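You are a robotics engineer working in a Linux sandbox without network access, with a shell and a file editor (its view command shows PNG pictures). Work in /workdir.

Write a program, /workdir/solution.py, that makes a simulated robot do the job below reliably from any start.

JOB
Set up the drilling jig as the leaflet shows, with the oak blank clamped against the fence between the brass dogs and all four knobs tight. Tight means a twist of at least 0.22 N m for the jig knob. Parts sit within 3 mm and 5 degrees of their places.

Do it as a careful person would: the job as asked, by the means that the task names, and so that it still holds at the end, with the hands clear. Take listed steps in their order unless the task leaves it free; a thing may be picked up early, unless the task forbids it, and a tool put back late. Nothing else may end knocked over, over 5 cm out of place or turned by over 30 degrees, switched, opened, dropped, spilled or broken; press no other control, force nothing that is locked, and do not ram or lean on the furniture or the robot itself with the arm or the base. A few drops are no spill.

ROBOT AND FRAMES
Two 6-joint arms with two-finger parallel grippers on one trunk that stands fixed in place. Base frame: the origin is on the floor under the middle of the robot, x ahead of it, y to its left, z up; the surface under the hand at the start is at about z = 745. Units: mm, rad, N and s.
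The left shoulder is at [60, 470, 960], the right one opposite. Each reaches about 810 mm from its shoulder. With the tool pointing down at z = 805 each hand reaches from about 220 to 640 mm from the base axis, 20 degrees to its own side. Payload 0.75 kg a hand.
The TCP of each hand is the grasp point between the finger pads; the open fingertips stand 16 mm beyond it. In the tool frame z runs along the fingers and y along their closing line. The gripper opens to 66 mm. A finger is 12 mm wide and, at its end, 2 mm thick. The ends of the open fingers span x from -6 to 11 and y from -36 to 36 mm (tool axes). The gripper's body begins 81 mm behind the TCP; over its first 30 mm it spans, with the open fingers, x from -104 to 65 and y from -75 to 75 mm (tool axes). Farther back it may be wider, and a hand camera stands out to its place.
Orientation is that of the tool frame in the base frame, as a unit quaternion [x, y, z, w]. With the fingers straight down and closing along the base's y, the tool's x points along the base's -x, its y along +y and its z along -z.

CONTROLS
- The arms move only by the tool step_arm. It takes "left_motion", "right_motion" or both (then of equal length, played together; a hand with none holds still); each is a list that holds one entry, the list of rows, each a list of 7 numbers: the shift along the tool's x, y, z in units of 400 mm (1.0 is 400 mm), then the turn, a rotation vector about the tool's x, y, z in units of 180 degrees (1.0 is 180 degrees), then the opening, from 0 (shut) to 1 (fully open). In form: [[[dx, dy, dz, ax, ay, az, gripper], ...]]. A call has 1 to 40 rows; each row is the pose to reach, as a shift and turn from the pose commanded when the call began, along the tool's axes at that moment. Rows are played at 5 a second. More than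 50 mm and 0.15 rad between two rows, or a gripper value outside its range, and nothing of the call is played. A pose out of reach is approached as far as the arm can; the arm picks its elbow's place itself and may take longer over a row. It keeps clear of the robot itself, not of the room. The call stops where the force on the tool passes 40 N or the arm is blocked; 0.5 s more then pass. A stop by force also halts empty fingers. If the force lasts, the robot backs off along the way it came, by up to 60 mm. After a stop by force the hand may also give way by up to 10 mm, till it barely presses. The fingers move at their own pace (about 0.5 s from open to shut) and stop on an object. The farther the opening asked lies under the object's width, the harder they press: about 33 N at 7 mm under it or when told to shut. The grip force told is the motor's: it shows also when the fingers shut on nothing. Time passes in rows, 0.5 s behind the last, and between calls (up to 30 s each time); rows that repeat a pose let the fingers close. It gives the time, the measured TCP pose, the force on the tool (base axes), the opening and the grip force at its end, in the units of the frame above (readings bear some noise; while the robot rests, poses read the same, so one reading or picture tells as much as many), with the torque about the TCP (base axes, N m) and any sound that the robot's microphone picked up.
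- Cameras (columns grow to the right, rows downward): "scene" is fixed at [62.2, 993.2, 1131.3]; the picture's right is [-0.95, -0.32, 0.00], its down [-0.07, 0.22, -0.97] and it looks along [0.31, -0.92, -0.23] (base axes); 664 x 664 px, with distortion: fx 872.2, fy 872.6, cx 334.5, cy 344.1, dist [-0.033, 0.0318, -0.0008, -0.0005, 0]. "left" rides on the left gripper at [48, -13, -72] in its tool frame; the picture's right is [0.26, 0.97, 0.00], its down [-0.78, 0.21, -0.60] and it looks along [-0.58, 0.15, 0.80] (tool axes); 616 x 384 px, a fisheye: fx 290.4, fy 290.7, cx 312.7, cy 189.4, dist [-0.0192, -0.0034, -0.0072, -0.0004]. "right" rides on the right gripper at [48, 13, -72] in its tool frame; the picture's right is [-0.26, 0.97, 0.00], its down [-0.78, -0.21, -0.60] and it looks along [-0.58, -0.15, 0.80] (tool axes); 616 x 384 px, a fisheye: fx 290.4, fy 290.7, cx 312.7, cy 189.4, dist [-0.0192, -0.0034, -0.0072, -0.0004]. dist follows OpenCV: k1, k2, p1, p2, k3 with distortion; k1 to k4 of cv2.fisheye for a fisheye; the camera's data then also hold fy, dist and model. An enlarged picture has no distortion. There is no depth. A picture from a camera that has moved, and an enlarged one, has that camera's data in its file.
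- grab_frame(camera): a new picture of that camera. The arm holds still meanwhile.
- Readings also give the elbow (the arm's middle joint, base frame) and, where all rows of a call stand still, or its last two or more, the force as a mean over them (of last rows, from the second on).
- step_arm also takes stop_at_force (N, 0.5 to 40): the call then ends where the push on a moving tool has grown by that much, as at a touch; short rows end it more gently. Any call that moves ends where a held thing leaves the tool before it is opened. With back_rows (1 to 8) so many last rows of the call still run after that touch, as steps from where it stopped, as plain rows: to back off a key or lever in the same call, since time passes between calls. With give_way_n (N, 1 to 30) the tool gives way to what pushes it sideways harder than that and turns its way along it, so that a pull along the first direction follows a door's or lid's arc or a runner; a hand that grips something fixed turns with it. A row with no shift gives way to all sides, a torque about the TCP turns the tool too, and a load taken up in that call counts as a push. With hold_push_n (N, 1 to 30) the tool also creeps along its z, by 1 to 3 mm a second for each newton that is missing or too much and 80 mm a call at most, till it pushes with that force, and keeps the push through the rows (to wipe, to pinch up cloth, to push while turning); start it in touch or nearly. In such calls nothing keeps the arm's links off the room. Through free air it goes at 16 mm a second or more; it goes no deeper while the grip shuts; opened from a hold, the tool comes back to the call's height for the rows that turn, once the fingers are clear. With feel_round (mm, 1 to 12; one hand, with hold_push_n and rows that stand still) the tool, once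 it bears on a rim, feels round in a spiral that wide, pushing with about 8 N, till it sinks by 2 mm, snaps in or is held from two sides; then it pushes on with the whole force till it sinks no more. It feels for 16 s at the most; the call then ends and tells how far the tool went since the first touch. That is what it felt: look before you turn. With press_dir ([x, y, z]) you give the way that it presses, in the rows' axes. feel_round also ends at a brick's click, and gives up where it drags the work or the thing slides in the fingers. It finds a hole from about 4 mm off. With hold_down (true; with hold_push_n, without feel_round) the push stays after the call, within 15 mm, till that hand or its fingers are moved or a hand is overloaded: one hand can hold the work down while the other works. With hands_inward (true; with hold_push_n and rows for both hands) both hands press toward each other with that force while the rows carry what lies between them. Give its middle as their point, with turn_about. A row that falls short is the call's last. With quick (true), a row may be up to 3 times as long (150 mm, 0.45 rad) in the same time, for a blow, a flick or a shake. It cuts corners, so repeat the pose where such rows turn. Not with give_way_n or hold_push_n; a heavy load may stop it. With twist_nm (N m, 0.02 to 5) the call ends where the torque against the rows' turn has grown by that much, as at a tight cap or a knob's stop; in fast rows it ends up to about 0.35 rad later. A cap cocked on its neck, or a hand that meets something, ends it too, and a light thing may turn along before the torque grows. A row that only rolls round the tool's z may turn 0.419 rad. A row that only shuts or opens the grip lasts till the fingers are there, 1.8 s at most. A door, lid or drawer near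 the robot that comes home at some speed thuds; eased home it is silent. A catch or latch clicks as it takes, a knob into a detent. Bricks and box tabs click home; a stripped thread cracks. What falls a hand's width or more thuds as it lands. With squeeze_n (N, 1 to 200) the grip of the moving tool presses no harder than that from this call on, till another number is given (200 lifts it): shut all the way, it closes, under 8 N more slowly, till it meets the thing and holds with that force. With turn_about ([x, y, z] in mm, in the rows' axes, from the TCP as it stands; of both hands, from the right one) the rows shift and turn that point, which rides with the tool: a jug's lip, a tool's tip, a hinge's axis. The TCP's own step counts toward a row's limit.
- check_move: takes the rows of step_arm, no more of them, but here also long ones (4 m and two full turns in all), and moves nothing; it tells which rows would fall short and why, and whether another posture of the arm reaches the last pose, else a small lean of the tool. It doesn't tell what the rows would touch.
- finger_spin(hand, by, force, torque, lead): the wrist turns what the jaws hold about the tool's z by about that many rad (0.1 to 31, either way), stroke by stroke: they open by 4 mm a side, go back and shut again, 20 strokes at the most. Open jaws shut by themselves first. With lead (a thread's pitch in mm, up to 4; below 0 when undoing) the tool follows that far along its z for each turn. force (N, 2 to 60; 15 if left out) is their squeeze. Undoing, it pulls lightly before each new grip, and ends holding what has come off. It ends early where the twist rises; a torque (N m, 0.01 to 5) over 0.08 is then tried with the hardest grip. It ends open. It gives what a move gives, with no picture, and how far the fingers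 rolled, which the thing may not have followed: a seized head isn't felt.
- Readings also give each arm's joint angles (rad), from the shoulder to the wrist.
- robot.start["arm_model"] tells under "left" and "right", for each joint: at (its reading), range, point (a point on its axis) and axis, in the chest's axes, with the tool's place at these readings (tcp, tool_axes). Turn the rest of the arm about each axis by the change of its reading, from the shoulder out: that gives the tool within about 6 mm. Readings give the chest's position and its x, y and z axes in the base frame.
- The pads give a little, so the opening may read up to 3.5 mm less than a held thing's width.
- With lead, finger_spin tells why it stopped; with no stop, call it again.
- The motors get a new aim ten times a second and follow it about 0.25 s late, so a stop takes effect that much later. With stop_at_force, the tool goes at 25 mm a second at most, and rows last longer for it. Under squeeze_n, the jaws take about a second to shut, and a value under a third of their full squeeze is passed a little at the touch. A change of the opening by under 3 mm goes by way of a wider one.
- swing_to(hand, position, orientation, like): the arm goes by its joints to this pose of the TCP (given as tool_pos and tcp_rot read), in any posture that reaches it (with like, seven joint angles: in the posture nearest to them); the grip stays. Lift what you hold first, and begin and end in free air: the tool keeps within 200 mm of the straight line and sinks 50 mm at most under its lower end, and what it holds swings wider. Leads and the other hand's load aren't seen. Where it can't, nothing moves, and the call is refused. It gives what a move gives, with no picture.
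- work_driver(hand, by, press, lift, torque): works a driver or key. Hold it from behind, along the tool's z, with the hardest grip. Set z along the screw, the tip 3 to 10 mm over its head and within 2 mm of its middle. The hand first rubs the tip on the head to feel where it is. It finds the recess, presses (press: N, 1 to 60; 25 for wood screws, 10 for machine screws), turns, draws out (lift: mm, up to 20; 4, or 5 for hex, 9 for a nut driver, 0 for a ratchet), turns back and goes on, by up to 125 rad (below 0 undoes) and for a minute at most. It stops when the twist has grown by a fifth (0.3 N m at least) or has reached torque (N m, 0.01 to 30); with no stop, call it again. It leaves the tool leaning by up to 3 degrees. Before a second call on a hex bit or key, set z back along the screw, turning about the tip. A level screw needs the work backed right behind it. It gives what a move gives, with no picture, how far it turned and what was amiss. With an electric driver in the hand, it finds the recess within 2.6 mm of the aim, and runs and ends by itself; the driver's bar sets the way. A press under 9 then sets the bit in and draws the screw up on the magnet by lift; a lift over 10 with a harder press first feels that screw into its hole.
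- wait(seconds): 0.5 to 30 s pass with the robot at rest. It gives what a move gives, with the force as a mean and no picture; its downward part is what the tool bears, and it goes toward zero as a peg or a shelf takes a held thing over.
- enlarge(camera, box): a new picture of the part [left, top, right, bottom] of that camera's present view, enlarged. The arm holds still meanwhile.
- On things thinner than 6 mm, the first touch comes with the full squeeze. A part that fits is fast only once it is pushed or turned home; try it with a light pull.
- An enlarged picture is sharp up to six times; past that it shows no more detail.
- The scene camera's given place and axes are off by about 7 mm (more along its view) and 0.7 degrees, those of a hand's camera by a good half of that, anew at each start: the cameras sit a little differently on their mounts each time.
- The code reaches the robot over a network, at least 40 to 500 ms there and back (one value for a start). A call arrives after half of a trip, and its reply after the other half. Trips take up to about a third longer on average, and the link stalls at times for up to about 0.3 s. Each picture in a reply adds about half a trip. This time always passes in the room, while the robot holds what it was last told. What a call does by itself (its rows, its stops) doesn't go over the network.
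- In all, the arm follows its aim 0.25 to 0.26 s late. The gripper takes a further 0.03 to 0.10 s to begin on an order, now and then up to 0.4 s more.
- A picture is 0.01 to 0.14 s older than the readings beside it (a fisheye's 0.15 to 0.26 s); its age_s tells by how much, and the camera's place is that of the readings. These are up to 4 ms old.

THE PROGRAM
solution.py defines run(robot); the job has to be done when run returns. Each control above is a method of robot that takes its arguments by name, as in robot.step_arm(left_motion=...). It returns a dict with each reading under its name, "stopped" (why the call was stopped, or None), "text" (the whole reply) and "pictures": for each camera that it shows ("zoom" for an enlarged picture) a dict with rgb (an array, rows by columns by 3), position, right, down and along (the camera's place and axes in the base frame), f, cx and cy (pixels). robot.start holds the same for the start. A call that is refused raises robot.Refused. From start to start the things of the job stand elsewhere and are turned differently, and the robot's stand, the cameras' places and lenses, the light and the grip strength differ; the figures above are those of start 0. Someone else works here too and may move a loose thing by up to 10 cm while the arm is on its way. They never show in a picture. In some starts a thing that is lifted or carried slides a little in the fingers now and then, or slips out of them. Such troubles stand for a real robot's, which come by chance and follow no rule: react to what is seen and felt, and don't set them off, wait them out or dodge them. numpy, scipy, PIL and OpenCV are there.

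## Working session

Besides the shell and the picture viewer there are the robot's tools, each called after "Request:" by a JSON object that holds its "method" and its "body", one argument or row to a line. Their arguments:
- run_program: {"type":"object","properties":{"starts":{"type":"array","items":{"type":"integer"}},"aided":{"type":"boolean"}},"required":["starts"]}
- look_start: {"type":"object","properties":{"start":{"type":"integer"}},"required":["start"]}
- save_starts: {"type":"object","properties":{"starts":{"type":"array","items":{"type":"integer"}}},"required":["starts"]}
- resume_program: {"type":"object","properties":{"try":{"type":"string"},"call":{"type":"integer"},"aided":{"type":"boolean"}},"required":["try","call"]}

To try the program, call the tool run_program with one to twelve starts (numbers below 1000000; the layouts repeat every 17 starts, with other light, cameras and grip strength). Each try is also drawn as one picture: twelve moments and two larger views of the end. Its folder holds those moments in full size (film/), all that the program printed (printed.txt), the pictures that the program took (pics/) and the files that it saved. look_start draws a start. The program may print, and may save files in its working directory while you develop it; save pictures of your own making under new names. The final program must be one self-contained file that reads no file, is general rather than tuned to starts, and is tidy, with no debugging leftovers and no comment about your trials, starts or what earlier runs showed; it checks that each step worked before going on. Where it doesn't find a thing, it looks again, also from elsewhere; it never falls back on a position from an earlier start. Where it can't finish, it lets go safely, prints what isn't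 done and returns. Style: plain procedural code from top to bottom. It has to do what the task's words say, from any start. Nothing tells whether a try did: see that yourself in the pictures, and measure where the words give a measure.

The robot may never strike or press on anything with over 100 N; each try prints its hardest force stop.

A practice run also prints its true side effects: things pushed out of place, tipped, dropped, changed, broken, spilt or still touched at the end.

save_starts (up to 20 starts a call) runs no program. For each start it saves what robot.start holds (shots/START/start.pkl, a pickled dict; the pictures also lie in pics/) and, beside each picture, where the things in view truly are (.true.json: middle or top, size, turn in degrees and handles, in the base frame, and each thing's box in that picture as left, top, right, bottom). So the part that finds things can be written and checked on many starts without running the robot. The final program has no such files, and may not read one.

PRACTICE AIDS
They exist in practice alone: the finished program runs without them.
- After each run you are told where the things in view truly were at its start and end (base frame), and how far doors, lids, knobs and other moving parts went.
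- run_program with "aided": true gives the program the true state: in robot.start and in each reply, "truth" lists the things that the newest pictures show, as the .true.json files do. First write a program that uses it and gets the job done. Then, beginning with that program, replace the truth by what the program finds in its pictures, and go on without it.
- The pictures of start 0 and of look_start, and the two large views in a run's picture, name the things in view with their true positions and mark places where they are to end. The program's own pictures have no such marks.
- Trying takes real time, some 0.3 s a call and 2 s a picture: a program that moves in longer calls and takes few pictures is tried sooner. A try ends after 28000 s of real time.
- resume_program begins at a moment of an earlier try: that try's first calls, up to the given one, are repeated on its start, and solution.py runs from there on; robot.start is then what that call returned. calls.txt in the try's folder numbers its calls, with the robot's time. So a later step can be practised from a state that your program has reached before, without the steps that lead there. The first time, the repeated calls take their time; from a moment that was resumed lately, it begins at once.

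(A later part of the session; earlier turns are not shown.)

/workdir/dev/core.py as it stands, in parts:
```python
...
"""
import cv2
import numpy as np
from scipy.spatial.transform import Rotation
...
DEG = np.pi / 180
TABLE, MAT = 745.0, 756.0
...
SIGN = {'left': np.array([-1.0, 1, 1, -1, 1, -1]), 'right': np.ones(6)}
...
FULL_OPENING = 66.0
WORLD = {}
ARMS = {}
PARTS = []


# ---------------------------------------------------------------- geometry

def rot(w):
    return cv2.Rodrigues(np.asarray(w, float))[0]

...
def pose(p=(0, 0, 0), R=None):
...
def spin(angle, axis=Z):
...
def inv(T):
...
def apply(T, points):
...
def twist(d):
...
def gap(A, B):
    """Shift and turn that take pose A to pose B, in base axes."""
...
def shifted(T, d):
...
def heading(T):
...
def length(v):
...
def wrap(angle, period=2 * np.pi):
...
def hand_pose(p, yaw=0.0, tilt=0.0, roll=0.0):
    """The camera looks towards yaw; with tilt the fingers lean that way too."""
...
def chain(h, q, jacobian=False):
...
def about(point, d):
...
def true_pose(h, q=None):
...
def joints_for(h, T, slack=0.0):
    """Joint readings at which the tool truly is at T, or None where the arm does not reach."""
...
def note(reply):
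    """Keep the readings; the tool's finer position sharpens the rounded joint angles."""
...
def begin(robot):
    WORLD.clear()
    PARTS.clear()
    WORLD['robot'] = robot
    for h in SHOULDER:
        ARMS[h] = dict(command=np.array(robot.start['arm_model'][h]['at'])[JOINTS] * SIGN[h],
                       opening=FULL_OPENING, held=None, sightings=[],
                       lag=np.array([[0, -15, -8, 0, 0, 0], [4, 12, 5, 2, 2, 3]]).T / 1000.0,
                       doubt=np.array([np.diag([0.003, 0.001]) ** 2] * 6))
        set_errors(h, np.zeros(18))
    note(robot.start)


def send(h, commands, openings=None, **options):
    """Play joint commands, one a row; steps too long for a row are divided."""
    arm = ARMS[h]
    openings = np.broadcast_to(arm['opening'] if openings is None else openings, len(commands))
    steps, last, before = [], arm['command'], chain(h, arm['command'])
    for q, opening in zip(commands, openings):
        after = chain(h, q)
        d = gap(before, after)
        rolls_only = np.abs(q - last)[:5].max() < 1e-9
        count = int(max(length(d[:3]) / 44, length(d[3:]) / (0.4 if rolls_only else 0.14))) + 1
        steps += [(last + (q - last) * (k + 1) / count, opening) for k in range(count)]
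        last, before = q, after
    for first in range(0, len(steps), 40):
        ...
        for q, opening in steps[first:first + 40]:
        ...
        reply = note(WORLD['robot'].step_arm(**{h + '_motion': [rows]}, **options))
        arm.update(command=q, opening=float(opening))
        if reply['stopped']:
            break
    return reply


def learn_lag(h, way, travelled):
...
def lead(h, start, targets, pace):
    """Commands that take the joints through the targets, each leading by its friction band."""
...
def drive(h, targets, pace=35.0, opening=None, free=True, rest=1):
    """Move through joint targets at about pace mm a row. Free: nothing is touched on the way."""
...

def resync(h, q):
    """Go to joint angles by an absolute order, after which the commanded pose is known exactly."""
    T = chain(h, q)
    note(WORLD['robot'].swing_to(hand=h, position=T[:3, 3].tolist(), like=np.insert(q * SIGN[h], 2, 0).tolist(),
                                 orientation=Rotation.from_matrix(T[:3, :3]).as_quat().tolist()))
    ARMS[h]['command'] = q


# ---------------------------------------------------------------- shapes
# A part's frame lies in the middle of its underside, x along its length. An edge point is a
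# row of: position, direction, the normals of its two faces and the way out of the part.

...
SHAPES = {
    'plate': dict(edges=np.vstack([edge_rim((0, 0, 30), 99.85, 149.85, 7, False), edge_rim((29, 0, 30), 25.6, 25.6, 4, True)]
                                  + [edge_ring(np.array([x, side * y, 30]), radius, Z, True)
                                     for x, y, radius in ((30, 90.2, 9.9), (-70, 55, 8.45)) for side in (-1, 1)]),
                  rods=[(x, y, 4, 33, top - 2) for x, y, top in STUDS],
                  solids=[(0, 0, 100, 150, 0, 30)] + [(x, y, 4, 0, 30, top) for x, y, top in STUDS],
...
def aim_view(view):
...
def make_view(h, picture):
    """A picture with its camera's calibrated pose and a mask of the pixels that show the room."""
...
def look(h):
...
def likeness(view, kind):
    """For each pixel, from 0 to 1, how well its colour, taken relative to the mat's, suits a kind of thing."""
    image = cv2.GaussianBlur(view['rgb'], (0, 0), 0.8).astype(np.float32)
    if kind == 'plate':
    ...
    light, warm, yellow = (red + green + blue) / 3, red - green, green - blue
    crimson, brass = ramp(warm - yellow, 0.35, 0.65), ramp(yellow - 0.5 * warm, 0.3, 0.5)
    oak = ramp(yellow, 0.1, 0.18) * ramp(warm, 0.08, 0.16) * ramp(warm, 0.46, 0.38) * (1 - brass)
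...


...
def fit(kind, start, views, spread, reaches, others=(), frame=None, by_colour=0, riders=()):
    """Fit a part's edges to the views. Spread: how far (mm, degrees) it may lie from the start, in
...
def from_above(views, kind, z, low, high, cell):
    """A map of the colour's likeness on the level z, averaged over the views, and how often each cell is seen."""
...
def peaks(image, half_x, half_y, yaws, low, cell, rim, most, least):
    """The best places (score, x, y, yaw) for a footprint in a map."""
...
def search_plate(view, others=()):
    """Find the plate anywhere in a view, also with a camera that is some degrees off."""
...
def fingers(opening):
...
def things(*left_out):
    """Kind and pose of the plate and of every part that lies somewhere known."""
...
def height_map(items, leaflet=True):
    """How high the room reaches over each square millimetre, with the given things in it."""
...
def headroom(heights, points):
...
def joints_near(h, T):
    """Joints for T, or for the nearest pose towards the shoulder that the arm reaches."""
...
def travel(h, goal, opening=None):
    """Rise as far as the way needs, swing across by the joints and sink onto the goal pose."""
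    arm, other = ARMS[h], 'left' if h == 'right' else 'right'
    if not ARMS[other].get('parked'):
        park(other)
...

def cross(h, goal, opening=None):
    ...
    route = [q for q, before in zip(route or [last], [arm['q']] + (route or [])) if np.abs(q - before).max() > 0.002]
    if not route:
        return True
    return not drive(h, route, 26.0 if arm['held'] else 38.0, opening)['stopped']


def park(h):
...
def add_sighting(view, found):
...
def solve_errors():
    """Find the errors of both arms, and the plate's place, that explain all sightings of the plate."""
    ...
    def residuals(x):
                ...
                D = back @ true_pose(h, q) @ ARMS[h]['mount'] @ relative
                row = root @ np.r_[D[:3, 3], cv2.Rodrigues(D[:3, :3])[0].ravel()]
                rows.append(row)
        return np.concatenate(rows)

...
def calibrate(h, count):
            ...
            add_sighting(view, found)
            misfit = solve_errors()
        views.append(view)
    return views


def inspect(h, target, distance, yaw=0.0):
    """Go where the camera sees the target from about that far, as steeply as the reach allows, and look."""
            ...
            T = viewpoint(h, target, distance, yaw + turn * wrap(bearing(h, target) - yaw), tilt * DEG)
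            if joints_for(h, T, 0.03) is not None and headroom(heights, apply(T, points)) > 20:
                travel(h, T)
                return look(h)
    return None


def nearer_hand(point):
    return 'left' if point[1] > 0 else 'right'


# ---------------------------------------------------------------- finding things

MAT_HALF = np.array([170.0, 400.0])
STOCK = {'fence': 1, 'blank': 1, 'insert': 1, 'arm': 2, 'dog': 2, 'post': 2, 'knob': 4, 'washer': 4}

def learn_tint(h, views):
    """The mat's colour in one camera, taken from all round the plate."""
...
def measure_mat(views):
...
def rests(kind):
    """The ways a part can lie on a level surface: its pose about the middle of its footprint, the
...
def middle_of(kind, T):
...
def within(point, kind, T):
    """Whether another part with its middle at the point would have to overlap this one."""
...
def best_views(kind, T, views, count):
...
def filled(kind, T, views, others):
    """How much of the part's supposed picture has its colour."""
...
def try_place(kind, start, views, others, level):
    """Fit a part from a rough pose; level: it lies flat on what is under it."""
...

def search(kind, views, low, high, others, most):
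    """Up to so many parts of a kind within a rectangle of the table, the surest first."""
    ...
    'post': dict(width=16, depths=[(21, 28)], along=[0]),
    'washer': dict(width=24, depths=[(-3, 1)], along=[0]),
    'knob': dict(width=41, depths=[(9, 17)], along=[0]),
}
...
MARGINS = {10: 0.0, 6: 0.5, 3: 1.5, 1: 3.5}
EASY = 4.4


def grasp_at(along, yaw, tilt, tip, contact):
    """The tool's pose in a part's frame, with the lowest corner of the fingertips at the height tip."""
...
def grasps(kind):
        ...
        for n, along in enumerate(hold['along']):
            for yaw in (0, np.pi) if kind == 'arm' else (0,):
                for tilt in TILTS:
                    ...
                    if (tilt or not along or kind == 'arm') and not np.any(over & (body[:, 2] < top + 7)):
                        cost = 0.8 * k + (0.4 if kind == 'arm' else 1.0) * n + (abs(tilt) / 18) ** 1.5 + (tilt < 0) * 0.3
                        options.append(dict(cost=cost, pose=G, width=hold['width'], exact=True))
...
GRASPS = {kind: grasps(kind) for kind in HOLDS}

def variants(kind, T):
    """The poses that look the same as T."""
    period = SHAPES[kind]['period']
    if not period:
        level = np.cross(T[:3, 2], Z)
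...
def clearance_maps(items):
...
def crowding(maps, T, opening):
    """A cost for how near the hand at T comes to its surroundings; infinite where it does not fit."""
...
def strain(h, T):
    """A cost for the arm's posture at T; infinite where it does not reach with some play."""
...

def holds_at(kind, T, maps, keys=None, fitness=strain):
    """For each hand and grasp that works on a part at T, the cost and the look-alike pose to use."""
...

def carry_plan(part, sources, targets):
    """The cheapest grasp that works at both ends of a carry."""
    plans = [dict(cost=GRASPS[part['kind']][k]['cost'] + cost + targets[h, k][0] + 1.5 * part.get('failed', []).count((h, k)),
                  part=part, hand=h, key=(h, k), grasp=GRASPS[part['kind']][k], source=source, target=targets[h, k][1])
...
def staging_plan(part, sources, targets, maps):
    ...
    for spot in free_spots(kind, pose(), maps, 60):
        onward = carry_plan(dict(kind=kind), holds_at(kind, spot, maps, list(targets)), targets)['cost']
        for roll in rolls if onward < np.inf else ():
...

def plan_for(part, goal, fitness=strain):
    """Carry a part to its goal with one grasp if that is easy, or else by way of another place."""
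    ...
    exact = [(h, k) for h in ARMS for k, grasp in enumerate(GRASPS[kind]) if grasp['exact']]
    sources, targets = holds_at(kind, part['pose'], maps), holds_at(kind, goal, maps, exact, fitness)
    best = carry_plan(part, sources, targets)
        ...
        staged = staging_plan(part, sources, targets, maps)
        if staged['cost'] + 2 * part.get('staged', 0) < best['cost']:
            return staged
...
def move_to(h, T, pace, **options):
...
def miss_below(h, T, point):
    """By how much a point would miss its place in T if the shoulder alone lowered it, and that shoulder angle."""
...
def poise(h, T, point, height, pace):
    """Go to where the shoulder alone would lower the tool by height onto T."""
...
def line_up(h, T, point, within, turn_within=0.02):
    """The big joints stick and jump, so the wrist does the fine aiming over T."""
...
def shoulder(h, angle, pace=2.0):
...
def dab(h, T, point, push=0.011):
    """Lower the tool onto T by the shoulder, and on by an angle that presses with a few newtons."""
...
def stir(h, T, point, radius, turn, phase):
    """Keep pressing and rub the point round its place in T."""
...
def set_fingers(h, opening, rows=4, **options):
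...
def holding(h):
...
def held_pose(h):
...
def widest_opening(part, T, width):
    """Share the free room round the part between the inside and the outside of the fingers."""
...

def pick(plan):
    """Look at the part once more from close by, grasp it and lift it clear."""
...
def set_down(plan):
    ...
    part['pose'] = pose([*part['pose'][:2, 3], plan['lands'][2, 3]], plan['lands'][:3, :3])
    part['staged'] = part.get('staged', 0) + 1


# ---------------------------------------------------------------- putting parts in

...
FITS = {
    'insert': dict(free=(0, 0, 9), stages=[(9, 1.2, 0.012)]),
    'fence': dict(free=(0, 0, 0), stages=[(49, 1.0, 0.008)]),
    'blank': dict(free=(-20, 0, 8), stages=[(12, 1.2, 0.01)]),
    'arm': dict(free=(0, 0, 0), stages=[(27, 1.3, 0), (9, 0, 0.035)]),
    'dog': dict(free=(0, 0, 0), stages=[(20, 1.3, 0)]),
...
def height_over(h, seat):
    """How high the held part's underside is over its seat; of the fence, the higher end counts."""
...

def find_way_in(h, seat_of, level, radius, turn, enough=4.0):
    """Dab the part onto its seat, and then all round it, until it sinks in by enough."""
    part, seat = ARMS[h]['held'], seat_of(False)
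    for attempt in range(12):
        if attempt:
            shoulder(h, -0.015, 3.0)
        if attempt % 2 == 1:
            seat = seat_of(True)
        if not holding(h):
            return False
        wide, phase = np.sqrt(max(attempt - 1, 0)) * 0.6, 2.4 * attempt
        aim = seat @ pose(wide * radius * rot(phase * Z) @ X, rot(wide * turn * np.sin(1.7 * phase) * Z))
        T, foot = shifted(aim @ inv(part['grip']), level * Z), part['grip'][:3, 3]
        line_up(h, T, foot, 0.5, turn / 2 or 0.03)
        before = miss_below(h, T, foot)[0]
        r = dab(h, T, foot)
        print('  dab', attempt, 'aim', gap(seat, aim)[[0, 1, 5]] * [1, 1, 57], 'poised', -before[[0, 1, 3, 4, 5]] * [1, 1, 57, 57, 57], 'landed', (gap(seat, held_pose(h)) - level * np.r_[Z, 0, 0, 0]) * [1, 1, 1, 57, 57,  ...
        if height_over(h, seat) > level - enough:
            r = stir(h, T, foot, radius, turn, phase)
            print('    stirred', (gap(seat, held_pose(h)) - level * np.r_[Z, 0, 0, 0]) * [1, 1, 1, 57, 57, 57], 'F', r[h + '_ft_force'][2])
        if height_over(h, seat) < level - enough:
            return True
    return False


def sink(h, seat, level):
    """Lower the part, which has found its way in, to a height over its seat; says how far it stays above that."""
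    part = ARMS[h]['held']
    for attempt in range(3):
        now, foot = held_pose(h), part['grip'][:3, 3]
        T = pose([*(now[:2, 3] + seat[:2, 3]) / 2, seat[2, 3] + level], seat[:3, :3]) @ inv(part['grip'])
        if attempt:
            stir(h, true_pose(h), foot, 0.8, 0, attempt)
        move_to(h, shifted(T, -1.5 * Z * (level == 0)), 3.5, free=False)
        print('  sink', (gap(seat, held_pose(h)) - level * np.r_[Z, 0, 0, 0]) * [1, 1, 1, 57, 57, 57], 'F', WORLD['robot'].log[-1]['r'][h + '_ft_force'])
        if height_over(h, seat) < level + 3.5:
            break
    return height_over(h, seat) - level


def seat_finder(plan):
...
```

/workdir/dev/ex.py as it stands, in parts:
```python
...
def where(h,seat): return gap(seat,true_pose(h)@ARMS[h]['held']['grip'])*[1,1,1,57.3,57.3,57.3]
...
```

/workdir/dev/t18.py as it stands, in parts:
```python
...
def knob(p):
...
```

View /workdir/v/a.png

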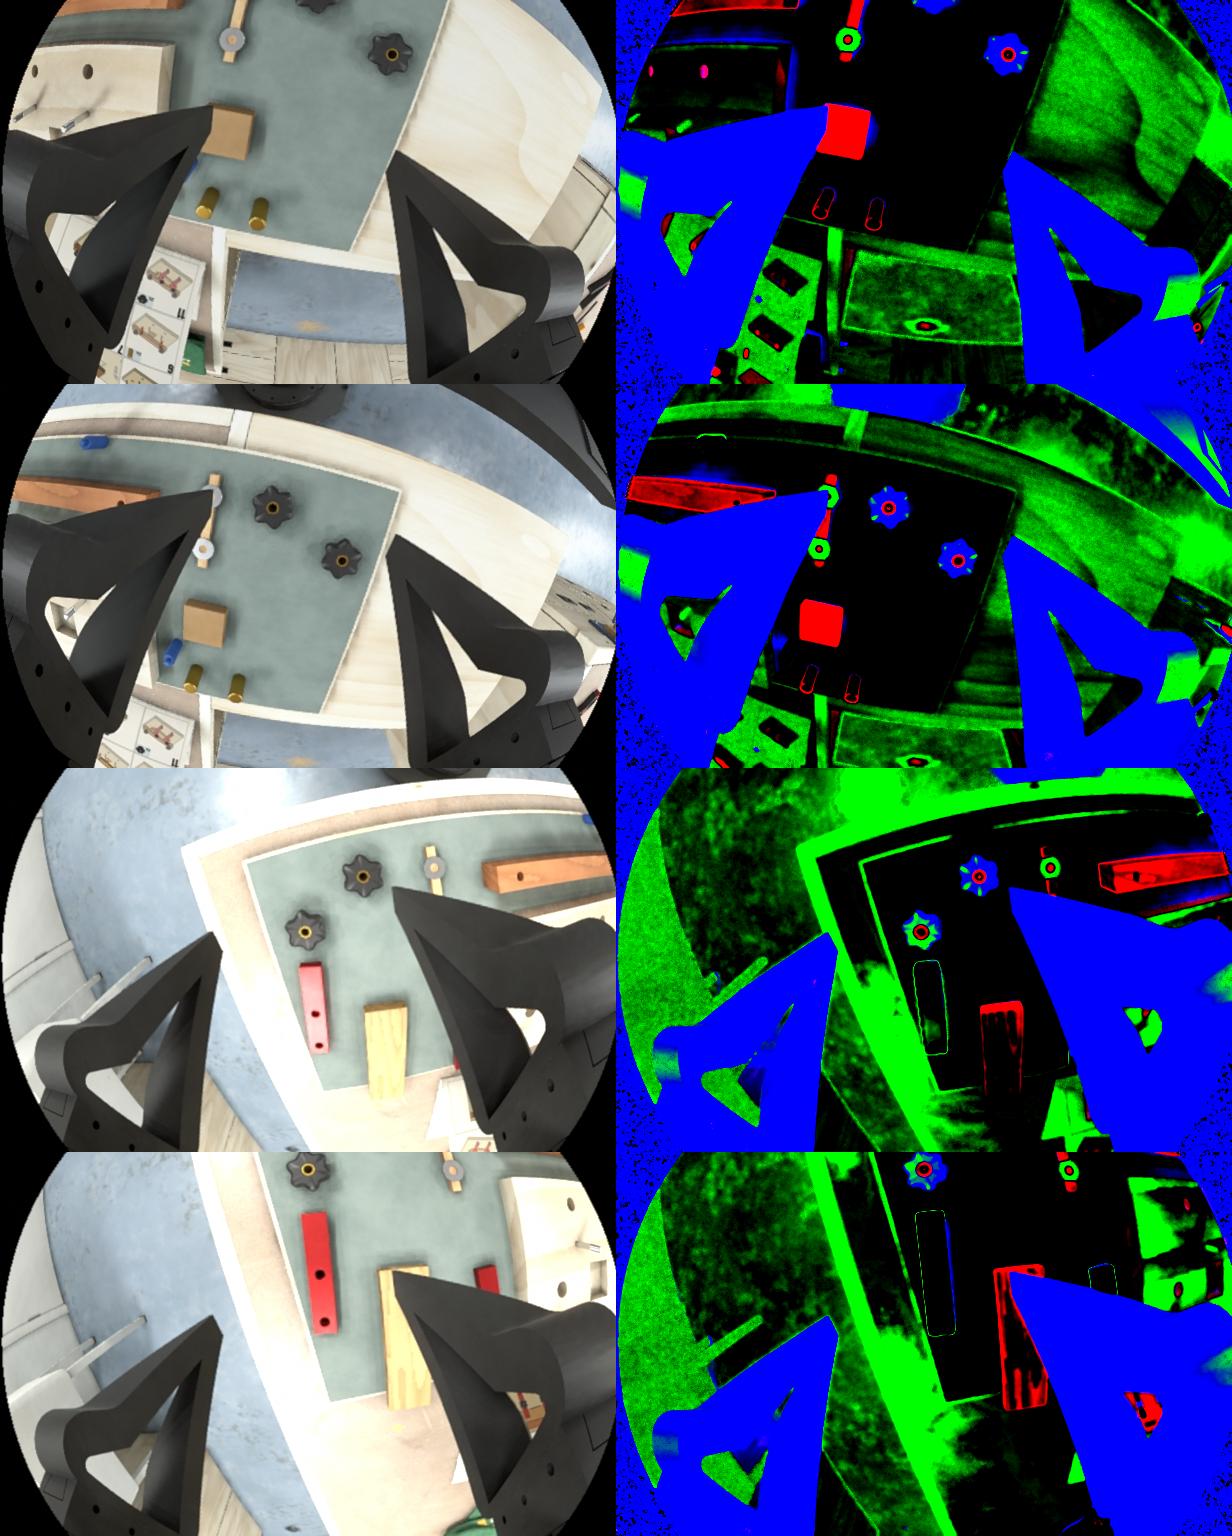

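```bash
cd /workdir; python - <<'E'
def sub(f,a,b,n=1):
    s=open(f).read(); assert a in s,(f,a); open(f,'w').write(s.replace(a,b))
# ---- p1
sub('src/p1.py','''        arm.update(command=q, opening=float(opening))
        if reply['stopped']:
            break
    return reply
''','''        arm.update(command=q, opening=float(opening))
        if reply['stopped']:
            resync(h, arm['q'] + arm['lag'][:, 0])
            break
    return reply
''')
s=open('src/p1.py').read(); i=s.index('def resync')
s=s[:i]+'''def resync(h, q):
    """Go to joint angles by an absolute order, after which the commanded pose is known exactly."""
    T, robot = chain(h, q), WORLD['robot']
    ARMS[h].update(command=q, adrift=False)
    try:
        note(robot.swing_to(hand=h, position=T[:3, 3].tolist(), like=np.insert(q * SIGN[h], 2, 0).tolist(),
                            orientation=Rotation.from_matrix(T[:3, :3]).as_quat().tolist()))
    except robot.Refused as refusal:
        print('  refused', refusal)  # dev
        ARMS[h]['adrift'] = True
'''
open('src/p1.py','w').write(s)
# ---- p2
sub('src/p2.py','''    crimson, brass =''','''    warm = np.where(image[..., 0] > 248, np.maximum(warm, np.minimum(0.8 * yellow, 0.3)), warm)
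    crimson, brass =''')
sub('src/p2.py','''    """For each pixel, from 0 to 1, how well its colour, taken relative to the mat's, suits a kind of thing."""''','''    """For each pixel, from 0 to 1, how well its colour, taken relative to the mat's, suits a kind of
    thing. Where the red is overexposed, the warmth is guessed from the other two colours."""''')
# ---- p3
sub('src/p3.py','''    if not route:
        return True
    return not drive(h, route, 26.0 if arm['held'] else 38.0, opening)['stopped']
''','''    arrived = not route or not drive(h, route, 26.0 if arm['held'] else 38.0, opening)['stopped']
    if arm['adrift']:
        resync(h, arm['command'])
    return arrived
''')
sub('src/p3.py','''                row = root @ np.r_[D[:3, 3], cv2.Rodrigues(D[:3, :3])[0].ravel()]
                rows.append(row)
''','''                rows.append(root @ np.r_[D[:3, 3], cv2.Rodrigues(D[:3, :3])[0].ravel()])
''')
sub('src/p3.py','''            misfit = solve_errors()
        views.append(view)
''','''            misfit = solve_errors()
        views.append(view)
    print('calibrated', h, len(arm['sightings']), misfit)  # dev
''')
sub('src/p3.py','''            if joints_for(h, T, 0.03) is not None and headroom(heights, apply(T, points)) > 20:
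                travel(h, T)
                return look(h)
    return None
''','''            if joints_for(h, T, 0.03) is not None and headroom(heights, apply(T, points)) > 20:
                travel(h, T)
                return look(h)
    return None


def views_of(targets, distance, yaw=0.0):
    """Look at each target, with the nearer hand or else the other."""
    views = []
    for target in targets:
        near, far = ('left', 'right') if target[1] > 0 else ('right', 'left')
        views.append(inspect(near, target, distance, yaw) or inspect(far, target, distance, yaw))
    return [view for view in views if view]
''')
sub('src/p3.py','''

def nearer_hand(point):
    return 'left' if point[1] > 0 else 'right'
''','')
sub('src/p1.py',"opening=FULL_OPENING, held=None, sightings=[],","opening=FULL_OPENING, held=None, parked=False, adrift=False, sightings=[],")
sub('src/p3.py',"if not ARMS[other].get('parked'):","if not ARMS[other]['parked']:")
# ---- p4
s=open('src/p4.py').read(); i=s.index('def search(')
s=s[:i]+'''def search(kind, views, low, high, levels, most):
    """Parts of a kind that lie at about these levels within a rectangle and are not known yet, the surest first."""
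    others, candidates, period = things(), [], SHAPES[kind]['period']
    ground = height_map([(p['kind'], p['pose']) for p in [WORLD['plate']] + mounted()], False)
    for level, (way, (rest, half_x, half_y, height)) in product(levels, enumerate(rests(kind))):
        colour = from_above(views, kind, level + height / 2, low, high, 2)[0]
        yaws = np.arange(0, np.pi / 2 if half_x == half_y else np.pi, min(0.3, 8 / half_x)) if half_y else [0.0]
        for _, x, y, yaw in peaks(colour, half_x, half_y, yaws, low, 2, 6, STOCK[kind] + 3, 0.22):
            floor = -headroom(ground, np.array([[x, y, 0]]))
            for flip in (0, np.pi) if half_y and (kind == 'post' or period > 4) else (0, period / 2) if kind == 'knob' else (0,):
                start = pose([x, y, floor], rot((yaw + flip) * Z)) @ rest
                near = best_views(kind, start, views, 3)
                if not near or abs(floor - level) > 14:
                    continue
                found = try_place(kind, start, near, others, True)
                if found['match'] < 0.85 and len(near) > 1 and kind != 'washer':
                    found = max(found, try_place(kind, start, near, others, False), key=lambda f: f['score'])
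                found['score'] *= min(1.0, filled(kind, found['pose'], near, others) / 0.5) * (0.95 if way else 1)
                found['score'] *= 0.8 ** sum(k == kind and length(p - middle_of(kind, found['pose'])) < 12 for k, p in WORLD['refuted'])
                candidates.append(found)
    chosen = []
    for found in sorted(candidates, key=lambda f: -f['score']):
        taken = others + [(kind, f['pose']) for f in chosen]
        if not any(within(middle_of(kind, found['pose']), *thing) for thing in taken):
            chosen.append(found)
    return chosen[:most]


def mounted():
    return [part for part in PARTS if part['home'] is not None]


def missing(kind):
    """The parts of a kind that are neither in a hand nor at a known place."""
    return [p for p in PARTS if p['kind'] == kind and p['pose'] is None and not any(arm['held'] is p for arm in ARMS.values())]


def locate(kinds, views, bounds, least, levels=(MAT - 3,)):
    """Give the missing parts the places that the views show; says whether none is missing then."""
    for kind in kinds:
        parts = missing(kind)
        for part, found in zip(parts, search(kind, views, *bounds, levels, len(parts)) if parts and views else []):
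            print('  found', kind, found['pose'][:3, 3], 'tilt %.0f score %.2f' % (np.degrees(np.arccos(min(1, found['pose'][2, 2]))), found['score']))  # dev
            if found['score'] > least:
                part['pose'] = found['pose']
    return not any(missing(kind) for kind in kinds)


def add_strips():
    """The washers lie in pairs on thin strips of wood, which the fingers have to miss."""
    washers = [p['pose'][:3, 3] for p in PARTS if p['kind'] == 'washer' and p['pose'] is not None]
    for k, a in enumerate(washers):
        for b in washers[:k]:
            if length(a - b) < 85:
                PARTS.append(new_part('strip', pose([*(a + b)[:2] / 2, MAT], rot(np.arctan2(*(a - b)[1::-1]) * Z))))


def new_part(kind, T=None):
    """Home: its pose in the plate's frame once it is mounted. Failed: the grasps that did not work on it."""
    return dict(kind=kind, pose=T, home=None, failed=[], staged=0)


def round_the_plate(offsets):
    return [np.r_[WORLD['plate']['pose'][:2, 3] + offset, MAT] for offset in offsets]


def first_survey():
    return views_of(round_the_plate([(70, 300), (-70, 300), (-200, 300), (-200, 70), (-200, -100), (-190, -340), (-50, -380), (90, -340)]), 290)


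def second_survey():
    return views_of(round_the_plate([(40, -420), (-130, -420), (-130, -240), (40, -220), (-20, 0), (-170, -10), (-140, 220), (30, 220),
                                     (40, 390), (-140, 390)]), 250, 0.3)


def table_survey():
    return views_of([np.array([x, y, TABLE]) for y in range(700, -701, -200) for x in (250, 430, 610)], 270, -0.3)


def look_for(kind, last=None):
    """Seek a missing part: round the place where it was last, then all over the mat, then all over the table."""
    levels, count, views = (MAT - 3, MAT + 30, MAT + 48, MAT + 66), len(missing(kind)), []
    if last is not None:
        centre = np.r_[last[:2, 3], MAT]
        for yaw, offsets in ((0.0, [(-20, 45, 0), (20, -45, 0)]), (0.5, [(70, 60, 0), (-80, 60, 0), (-80, -60, 0), (70, -60, 0)])):
            views += views_of(centre + offsets, 250, yaw)
            reach = 135 + np.array(SHAPES[kind]['solids'])[:, 2].max()
            locate([kind], views, centre[:2] + [[-reach], [reach]], 0.6, levels)
            if len(missing(kind)) < count:
                break
    for survey, margin, least in ((first_survey, 90, 0.6), (second_survey, 90, 0.5), (table_survey, 400, 0.42)):
        if len(missing(kind)) == count:
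            views += survey()
            locate([kind], views, WORLD['mat'] + [[-min(margin, 120), -margin], [min(margin, 120), margin]], least, levels)
    WORLD['log'] += [('search', view, 'plate', WORLD['plate'].copy()) for view in views]  # dev
    return len(missing(kind)) < count
'''
open('src/p4.py','w').write(s)
sub('src/p1.py',"import cv2\n","from itertools import product\n\nimport cv2\n")
# ---- p5
sub('src/p5.py',"'washer': dict(width=24, depths=[(-3, 1)], along=[0]),\n    'knob': dict(width=41,","'washer': dict(width=24, depths=[(-3, 1), (0.8, 1)], along=[0]),\n    'knob': dict(width=37,")
sub('src/p5.py',"for yaw in (0, np.pi) if kind == 'arm' else (0,):","for yaw in {'arm': (0, np.pi), 'knob': (np.pi / 6,)}.get(kind, (0,)):")
sub('src/p5.py',"cost = 0.8 * k + (0.4","cost = (6 if kind == 'washer' else 0.8) * k + (0.4")
sub('src/p5.py','''def variants(kind, T):
    """The poses that look the same as T."""
    period = SHAPES[kind]['period']
''','''def variants(kind, T, any_turn=False):
    """The poses that look the same as T, or that serve as well."""
    period = 0 if any_turn else SHAPES[kind]['period']
''')
s=open('src/p5.py').read(); i=s.index('def holds_at('); j=s.index('def carry_plan')
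s=s[:i]+'''def holds_at(kind, T, maps, keys=None, turn=0.0):
    """For each hand and grasp that works on a part at T, and on through a turn, the cost and the look-alike pose to use."""
    options, alike = {}, variants(kind, T, bool(turn))
    for h, k in keys or [(h, k) for h in ARMS for k in range(len(GRASPS[kind]))]:
        grasp, best = GRASPS[kind][k], np.inf
        for cost, V in sorted(((strain(h, V @ grasp['pose']), V) for V in alike), key=lambda option: option[0]):
            if cost >= best:
                break
            cost += crowding(maps, V @ grasp['pose'], grasp['width'] + 4)
            if turn:
                end = V @ spin(turn) @ grasp['pose']
                cost = max(cost, strain(h, end) + crowding(maps, end, grasp['width'] + 4))
            if cost < best:
                best, options[h, k] = cost, (cost, V)
    return options


'''+s[j:]
s=s.replace("part.get('failed', []).count((h, k))","part['failed'].count((h, k))").replace("dict(kind=kind)","new_part(kind)").replace("part.get('staged', 0)","part['staged']")
s=s.replace("def plan_for(part, goal, fitness=strain):","def plan_for(part, goal):").replace("holds_at(kind, goal, maps, exact, fitness)","holds_at(kind, goal, maps, exact, -FIRST_TURN * (kind == 'knob'))")
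s=s.replace("EASY = 4.4\n","EASY = 4.4\nFIRST_TURN = 40 * DEG\n")
open('src/p5.py','w').write(s)
# ---- p6
s=open('src/p6.py').read(); i=s.index('def pick(plan)'); j=s.index('# ---------------------------------------------------------------- putting parts in')
s=s[:i]+'''def withdraw(h, opening=FULL_OPENING):
    """Draw the fingers out backwards, and rise."""
    T = true_pose(h)
    back = Z - T[:3, 2]
    move_to(h, shifted(T, back / length(back) * 22), 7.0, free=False)
    move_to(h, shifted(T, back / length(back) * 22 + 26 * Z), 13.0, opening=opening)


def lose(part, T):
    """Note that a part is not at T, where it was thought to be."""
    part.update(pose=None, home=None, last=T)
    for arm in ARMS.values():
        if arm['held'] is part:
            arm['held'] = None


def pick(plan):
    """Look at the part once more from close by, grasp it and lift it clear."""
    part, h, G, width = plan['part'], plan['hand'], plan['grasp']['pose'], plan['grasp']['width']
    kind, arm = part['kind'], ARMS[h]
    part['failed'].append(plan['key'])
    if not travel(h, shifted(plan['source'] @ G, 48 * Z), FULL_OPENING):
        return False
    view = look(h)
    spread = (4, 4, 1, 1, 1, 4 if SHAPES[kind]['period'] or abs(part['pose'][2, 2]) < 0.5 else 0.01)
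    found = fit(kind, plan['source'], [view], spread, (10, 7, 4, 3, 2, 2), things(part), by_colour=2)
    WORLD['log'].append(('pick', view, kind, found))  # dev
    print('pick', kind, h, 'tilt %.0f' % np.degrees(np.arccos(-(plan['source'] @ G)[2, 2])), plan['source'][:3, 3], gap(plan['source'], found['pose'])[:3], 'match %.2f seen %.2f fill %.2f' % (found['match'], found['seen'], filled(kind, found['pose'], [view], things(part))))  # dev
    if found['match'] < 0.55 or filled(kind, found['pose'], [view], things(part)) < 0.2:
        WORLD['refuted'].append((kind, middle_of(kind, part['pose'])))
        lose(part, part['pose'])
        return False
    part['pose'] = found['pose']
    T = part['pose'] @ G
    move_to(h, shifted(T, 22 * Z), 13.0, opening=widest_opening(part, T, width))
    poise(h, T, 10 * Z, 6, 4.0)
    line_up(h, T, 10 * Z, 1.0, 0.03)
    for _ in range(2):
        if miss_below(h, T, 10 * Z)[1] > 0.002:
            dab(h, T, 10 * Z, 0.0)
    miss = apply(T, 10 * Z) - apply(true_pose(h), 10 * Z)  # dev
    opening = arm['opening']
    set_fingers(h, 0, 5)
    part.update(grip=inv(true_pose(h)) @ part['pose'], width=width, last=part['pose'], pose=None)
    part['grip'][1, 3] -= apply(part['grip'], apply(G, 12 * Z))[1]
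    arm['held'] = part
    print('  miss', miss, 'width', arm['width'])  # dev
    if holding(h):
        move_to(h, shifted(true_pose(h), 30 * Z), 10.0, free=False)
    if not holding(h):
        lose(part, part['last'])
        set_fingers(h, opening)
        withdraw(h)
    return arm['held'] is part


def let_go(h, spare=4.0):
    """Open the fingers a little and draw them out."""
    part, T = ARMS[h]['held'], held_pose(h)
    if holding(h):
        part['pose'], ARMS[h]['held'] = T, None
    else:
        lose(part, T)
    set_fingers(h, part['width'] + spare)
    withdraw(h)


def measure_grip(h, view):
    """Correct where the held part sits in the fingers from a picture of it; it may have slid or swung there."""
    part, tool = ARMS[h]['held'], view['tool']
    kind, reaches = part['kind'], (8, 6, 4, 3, 2, 2)
    found = fit(kind, tool @ part['grip'], [view], (2, 0.7, 1.5, 1.5, 3, 1.5), reaches, frame=tool)
    if found['match'] < 0.8:
        starts = [tool @ about(8 * Z, [dx, 0, dz, 0, swing, 0]) @ part['grip']
                  for dx, dz, swing in product((-5, 0, 5), (-4, 0, 5), (-0.3, -0.12, 0, 0.12, 0.3))]
        other = max((fit(kind, T, [view], (3, 1, 3, 2, 6, 2), reaches, frame=tool) for T in starts), key=lambda f: f['good'] * f['match'])
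        print('  regrip? %.2f %d -> %.2f %d' % (found['match'], found['good'], other['match'], other['good']), gap(found['pose'], other['pose']) * [1, 1, 1, 57, 57, 57])  # dev
        if other['match'] > found['match'] + 0.15:
            found = other
    WORLD['log'].append(('grip', view, kind, found))  # dev
    print('  grip', gap(part['grip'], inv(tool) @ found['pose']) * [1, 1, 1, 57, 57, 57], 'match %.2f good %d' % (found['match'], found['good']), np.sqrt(np.diag(found['covariance'])) * [1, 1, 1, 57, 57, 57])  # dev
    part['grip'] = inv(tool) @ found['pose']


def move_plate(T):
    """Note the plate's new place, and with it that of all that is on it."""
    WORLD['plate']['pose'] = pose([*T[:2, 3], MAT], rot(heading(T) * Z))
    for part in mounted():
        part['pose'] = WORLD['plate']['pose'] @ part['home']


def in_the_way():
    return things(WORLD['plate']) + [(arm['held']['kind'], held_pose(h)) for h, arm in ARMS.items() if arm['held']]


def measure_plate(view):
    """The plate's pose as this view shows it, or None if it is not where it was. The fence, once on, shows it too."""
    plate, riders = WORLD['plate'], [('fence', part['home']) for part in mounted() if part['kind'] == 'fence']
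    found = fit('plate', plate['pose'], [view], (1.3, 1.3, 0.8, 0.2, 0.2, 0.5), (8, 5, 3, 2, 2), in_the_way(), riders=riders)
    WORLD['log'].append(('plate', view, 'plate', found))  # dev
    print('  plate', gap(plate['pose'], found['pose']) * [1, 1, 1, 57, 57, 57], 'match %.2f good %d' % (found['match'], found['good']), np.sqrt(np.diag(found['covariance']))[:3])  # dev
    if found['match'] < 0.5:
        return None
    move_plate(found['pose'])
    return found['pose']


def overview(h):
    """Measure the whole plate, and the fence on it, from farther away; returns the view."""
    plate = WORLD['plate']
    for yaw in (0.0, 0.6, -0.6):
        centre = apply(plate['pose'], [0, 0, 30])
        view = inspect(h, centre, 250 + 100 * abs(yaw), yaw) or views_of([centre], 300, yaw)[0]
        found = fit('plate', plate['pose'], [view], (5, 5, 1, 0.25, 0.25, 2), (12, 8, 5, 3, 2, 2), in_the_way())
        WORLD['log'].append(('over', view, 'plate', found))  # dev
        print('  overview', gap(plate['pose'], found['pose']) * [1, 1, 1, 57, 57, 57], 'match %.2f good %d' % (found['match'], found['good']))  # dev
        found = found if found['match'] > 0.65 else search_plate(view)
        if found:
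            break
    else:
        raise GaveUp('the plate is not to be seen')
    move_plate(found['pose'])
    for part in mounted():
        if part['kind'] == 'fence':
            fence = fit('fence', found['pose'] @ part['home'], [view], (1, 1, 0.2, 0.1, 0.1, 0.5), (5, 3, 2, 2), things(part, plate))
            print('  fence', gap(part['home'], inv(found['pose']) @ fence['pose']) * [1, 1, 1, 57, 57, 57], 'match %.2f' % fence['match'])  # dev
            part['home'] = inv(found['pose']) @ fence['pose']
    return view


def set_down(h, spot, lands):
    """Lower the held part to a pose from which it comes to rest as lands, and let it go."""
    part = ARMS[h]['held']
    travel(h, shifted(spot @ inv(part['grip']), 25 * Z))
    if holding(h):
        measure_grip(h, look(h))
        T = spot @ inv(part['grip'])
        poise(h, T, part['grip'][:3, 3], 6, 5.0)
        dab(h, T, part['grip'][:3, 3], 0.005)
    print('  set down', spot[:3, 3], gap(spot, held_pose(h)) * [1, 1, 1, 57, 57, 57])  # dev
    let_go(h, 8.0)
    if part['pose'] is not None:
        part['pose'] = pose([*part['pose'][:2, 3], lands[2, 3]], lands[:3, :3])


'''+s[j:]
i=s.index('def find_way_in')
s=s[:i]+'''def find_way_in(h, seat_of, level, radius, turn, enough=4.0):
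    """Dab the part onto its seat, and then all round it, until it sinks in by enough."""
    part, seat = ARMS[h]['held'], seat_of(False)
    for attempt in range(12):
        if attempt:
            shoulder(h, -0.015, 3.0)
            if part['kind'] == 'knob' and height_over(h, seat) < level + 1:
                return True
        if attempt % 2 == 1 and holding(h):
            seat = seat_of(True)
        wide, phase = np.sqrt(max(attempt - 1, 0)) * 0.6, 2.4 * attempt
        aim = seat @ pose(wide * radius * rot(phase * Z) @ X, rot(wide * turn * np.sin(1.7 * phase) * Z))
        T, foot = shifted(aim @ inv(part['grip']), level * Z), part['grip'][:3, 3]
        if not holding(h) or joints_for(h, T) is None:
            return False
        line_up(h, T, foot, 0.5, turn / 2 or 0.03)
        before = miss_below(h, T, foot)[0]  # dev
        r = dab(h, T, foot)
        print('  dab', attempt, 'aim', gap(seat, aim)[[0, 1, 5]] * [1, 1, 57], 'poised', -before[[0, 1, 3, 4, 5]] * [1, 1, 57, 57, 57], 'landed', (gap(seat, held_pose(h)) - level * np.r_[Z, 0, 0, 0]) * [1, 1, 1, 57, 57, 57], 'F', r[h + '_ft_force'][2])  # dev
        if height_over(h, seat) > level - enough:
            r = stir(h, T, foot, radius, turn, phase)
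            print('    stirred', (gap(seat, held_pose(h)) - level * np.r_[Z, 0, 0, 0]) * [1, 1, 1, 57, 57, 57], 'F', r[h + '_ft_force'][2])  # dev
        if height_over(h, seat) < level - enough:
            return True
    return False


def sink(h, seat, level):
    """Lower the part, which has found its way in, to a height over its seat."""
    part = ARMS[h]['held']
    for attempt in range(3):
        now, foot = held_pose(h), part['grip'][:3, 3]
        T = pose([*(now[:2, 3] + seat[:2, 3]) / 2, seat[2, 3] + level], seat[:3, :3]) @ inv(part['grip'])
        if attempt:
            stir(h, true_pose(h), foot, 0.8, 0, attempt)
        move_to(h, shifted(T, -1.5 * Z * (level == 0)), 3.5, free=False)
        print('  sink', (gap(seat, held_pose(h)) - level * np.r_[Z, 0, 0, 0]) * [1, 1, 1, 57, 57, 57], 'F', WORLD['robot'].log[-1]['r'][h + '_ft_force'])  # dev
        if height_over(h, seat) < level + 3.5:
            break


def seat_finder(plan):
    """A function that gives the pose at which the part is to be let go, if asked from a new picture."""
    h, relative, plates = plan['hand'], inv(WORLD['plate']['pose']) @ plan['target'], [WORLD['plate']['pose']]

    def seat_of(anew):
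        if anew:
            view = look(h)
            measure_grip(h, view)
            found = measure_plate(view)
            WORLD['plate']['astray'] = found is None
            plates.append(WORLD['plate']['pose'] if found is None else found)
        return plates[-1] @ relative
    return seat_of


def approach(plan, seat_of):
    """Carry the part over its place, measure both and come down close."""
    h, part = plan['hand'], plan['part']
    level, relative = FITS[part['kind']]['stages'][0][0], inv(WORLD['plate']['pose']) @ plan['target']
    for attempt in range(2):
        if attempt:
            overview(h)
        if not travel(h, shifted(WORLD['plate']['pose'] @ relative @ inv(part['grip']), (level + 22) * Z)) or not holding(h):
            return False
        seat = seat_of(True)
        if not WORLD['plate']['astray']:
            break
    poise(h, shifted(seat @ inv(part['grip']), level * Z), part['grip'][:3, 3], 6, 3.5)
    return holding(h)


def put_in(plan):
    """Bring the held part to its seat; says whether it is there, ready to be let go."""
    h, kind, seat_of = plan['hand'], plan['part']['kind'], seat_finder(plan)
    stages = FITS[kind]['stages']
    if not approach(plan, seat_of):
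        return False
    if kind == 'knob':
        return start_thread(h, seat_of)
    for k, stage in enumerate(stages):
        if not find_way_in(h, seat_of, *stage):
            return False
        sink(h, seat_of(False), stages[k + 1][0] + 6 if k + 1 < len(stages) else 0)
    return True


def see_at(part, place, view, rises, play=0.7):
    """Fit a part near a place on the plate; the result's pose is in the plate's frame."""
    kind, plate = part['kind'], measure_plate(view)
    plate = WORLD['plate']['pose'] if plate is None else plate
    fits = [fit(kind, plate @ shifted(place, rise * Z) @ spin(turn), [view], (play, play, 3, 2, 2, 20 if kind == 'knob' else 2),
                (8, 5, 3, 2, 2), things(part), plate) for rise in rises for turn in ((0, 0.35, -0.35) if kind == 'knob' else (0,))]
    found = max(fits, key=lambda f: f['match'] * min(f['good'], 25))
    WORLD['log'].append(('home', view, kind, found.copy()))  # dev
    print('  home', gap(place, inv(plate) @ found['pose']) * [1, 1, 1, 57, 57, 57], 'match %.2f good %d fill %.2f' % (found['match'], found['good'], filled(kind, found['pose'], [view], things(part))))  # dev
    return dict(found, pose=inv(plate) @ found['pose'], world=found['pose'], sure=found['match'] > 0.6 and found['good'] > 10)


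def check_at(h, part, place, rises, play=0.7):
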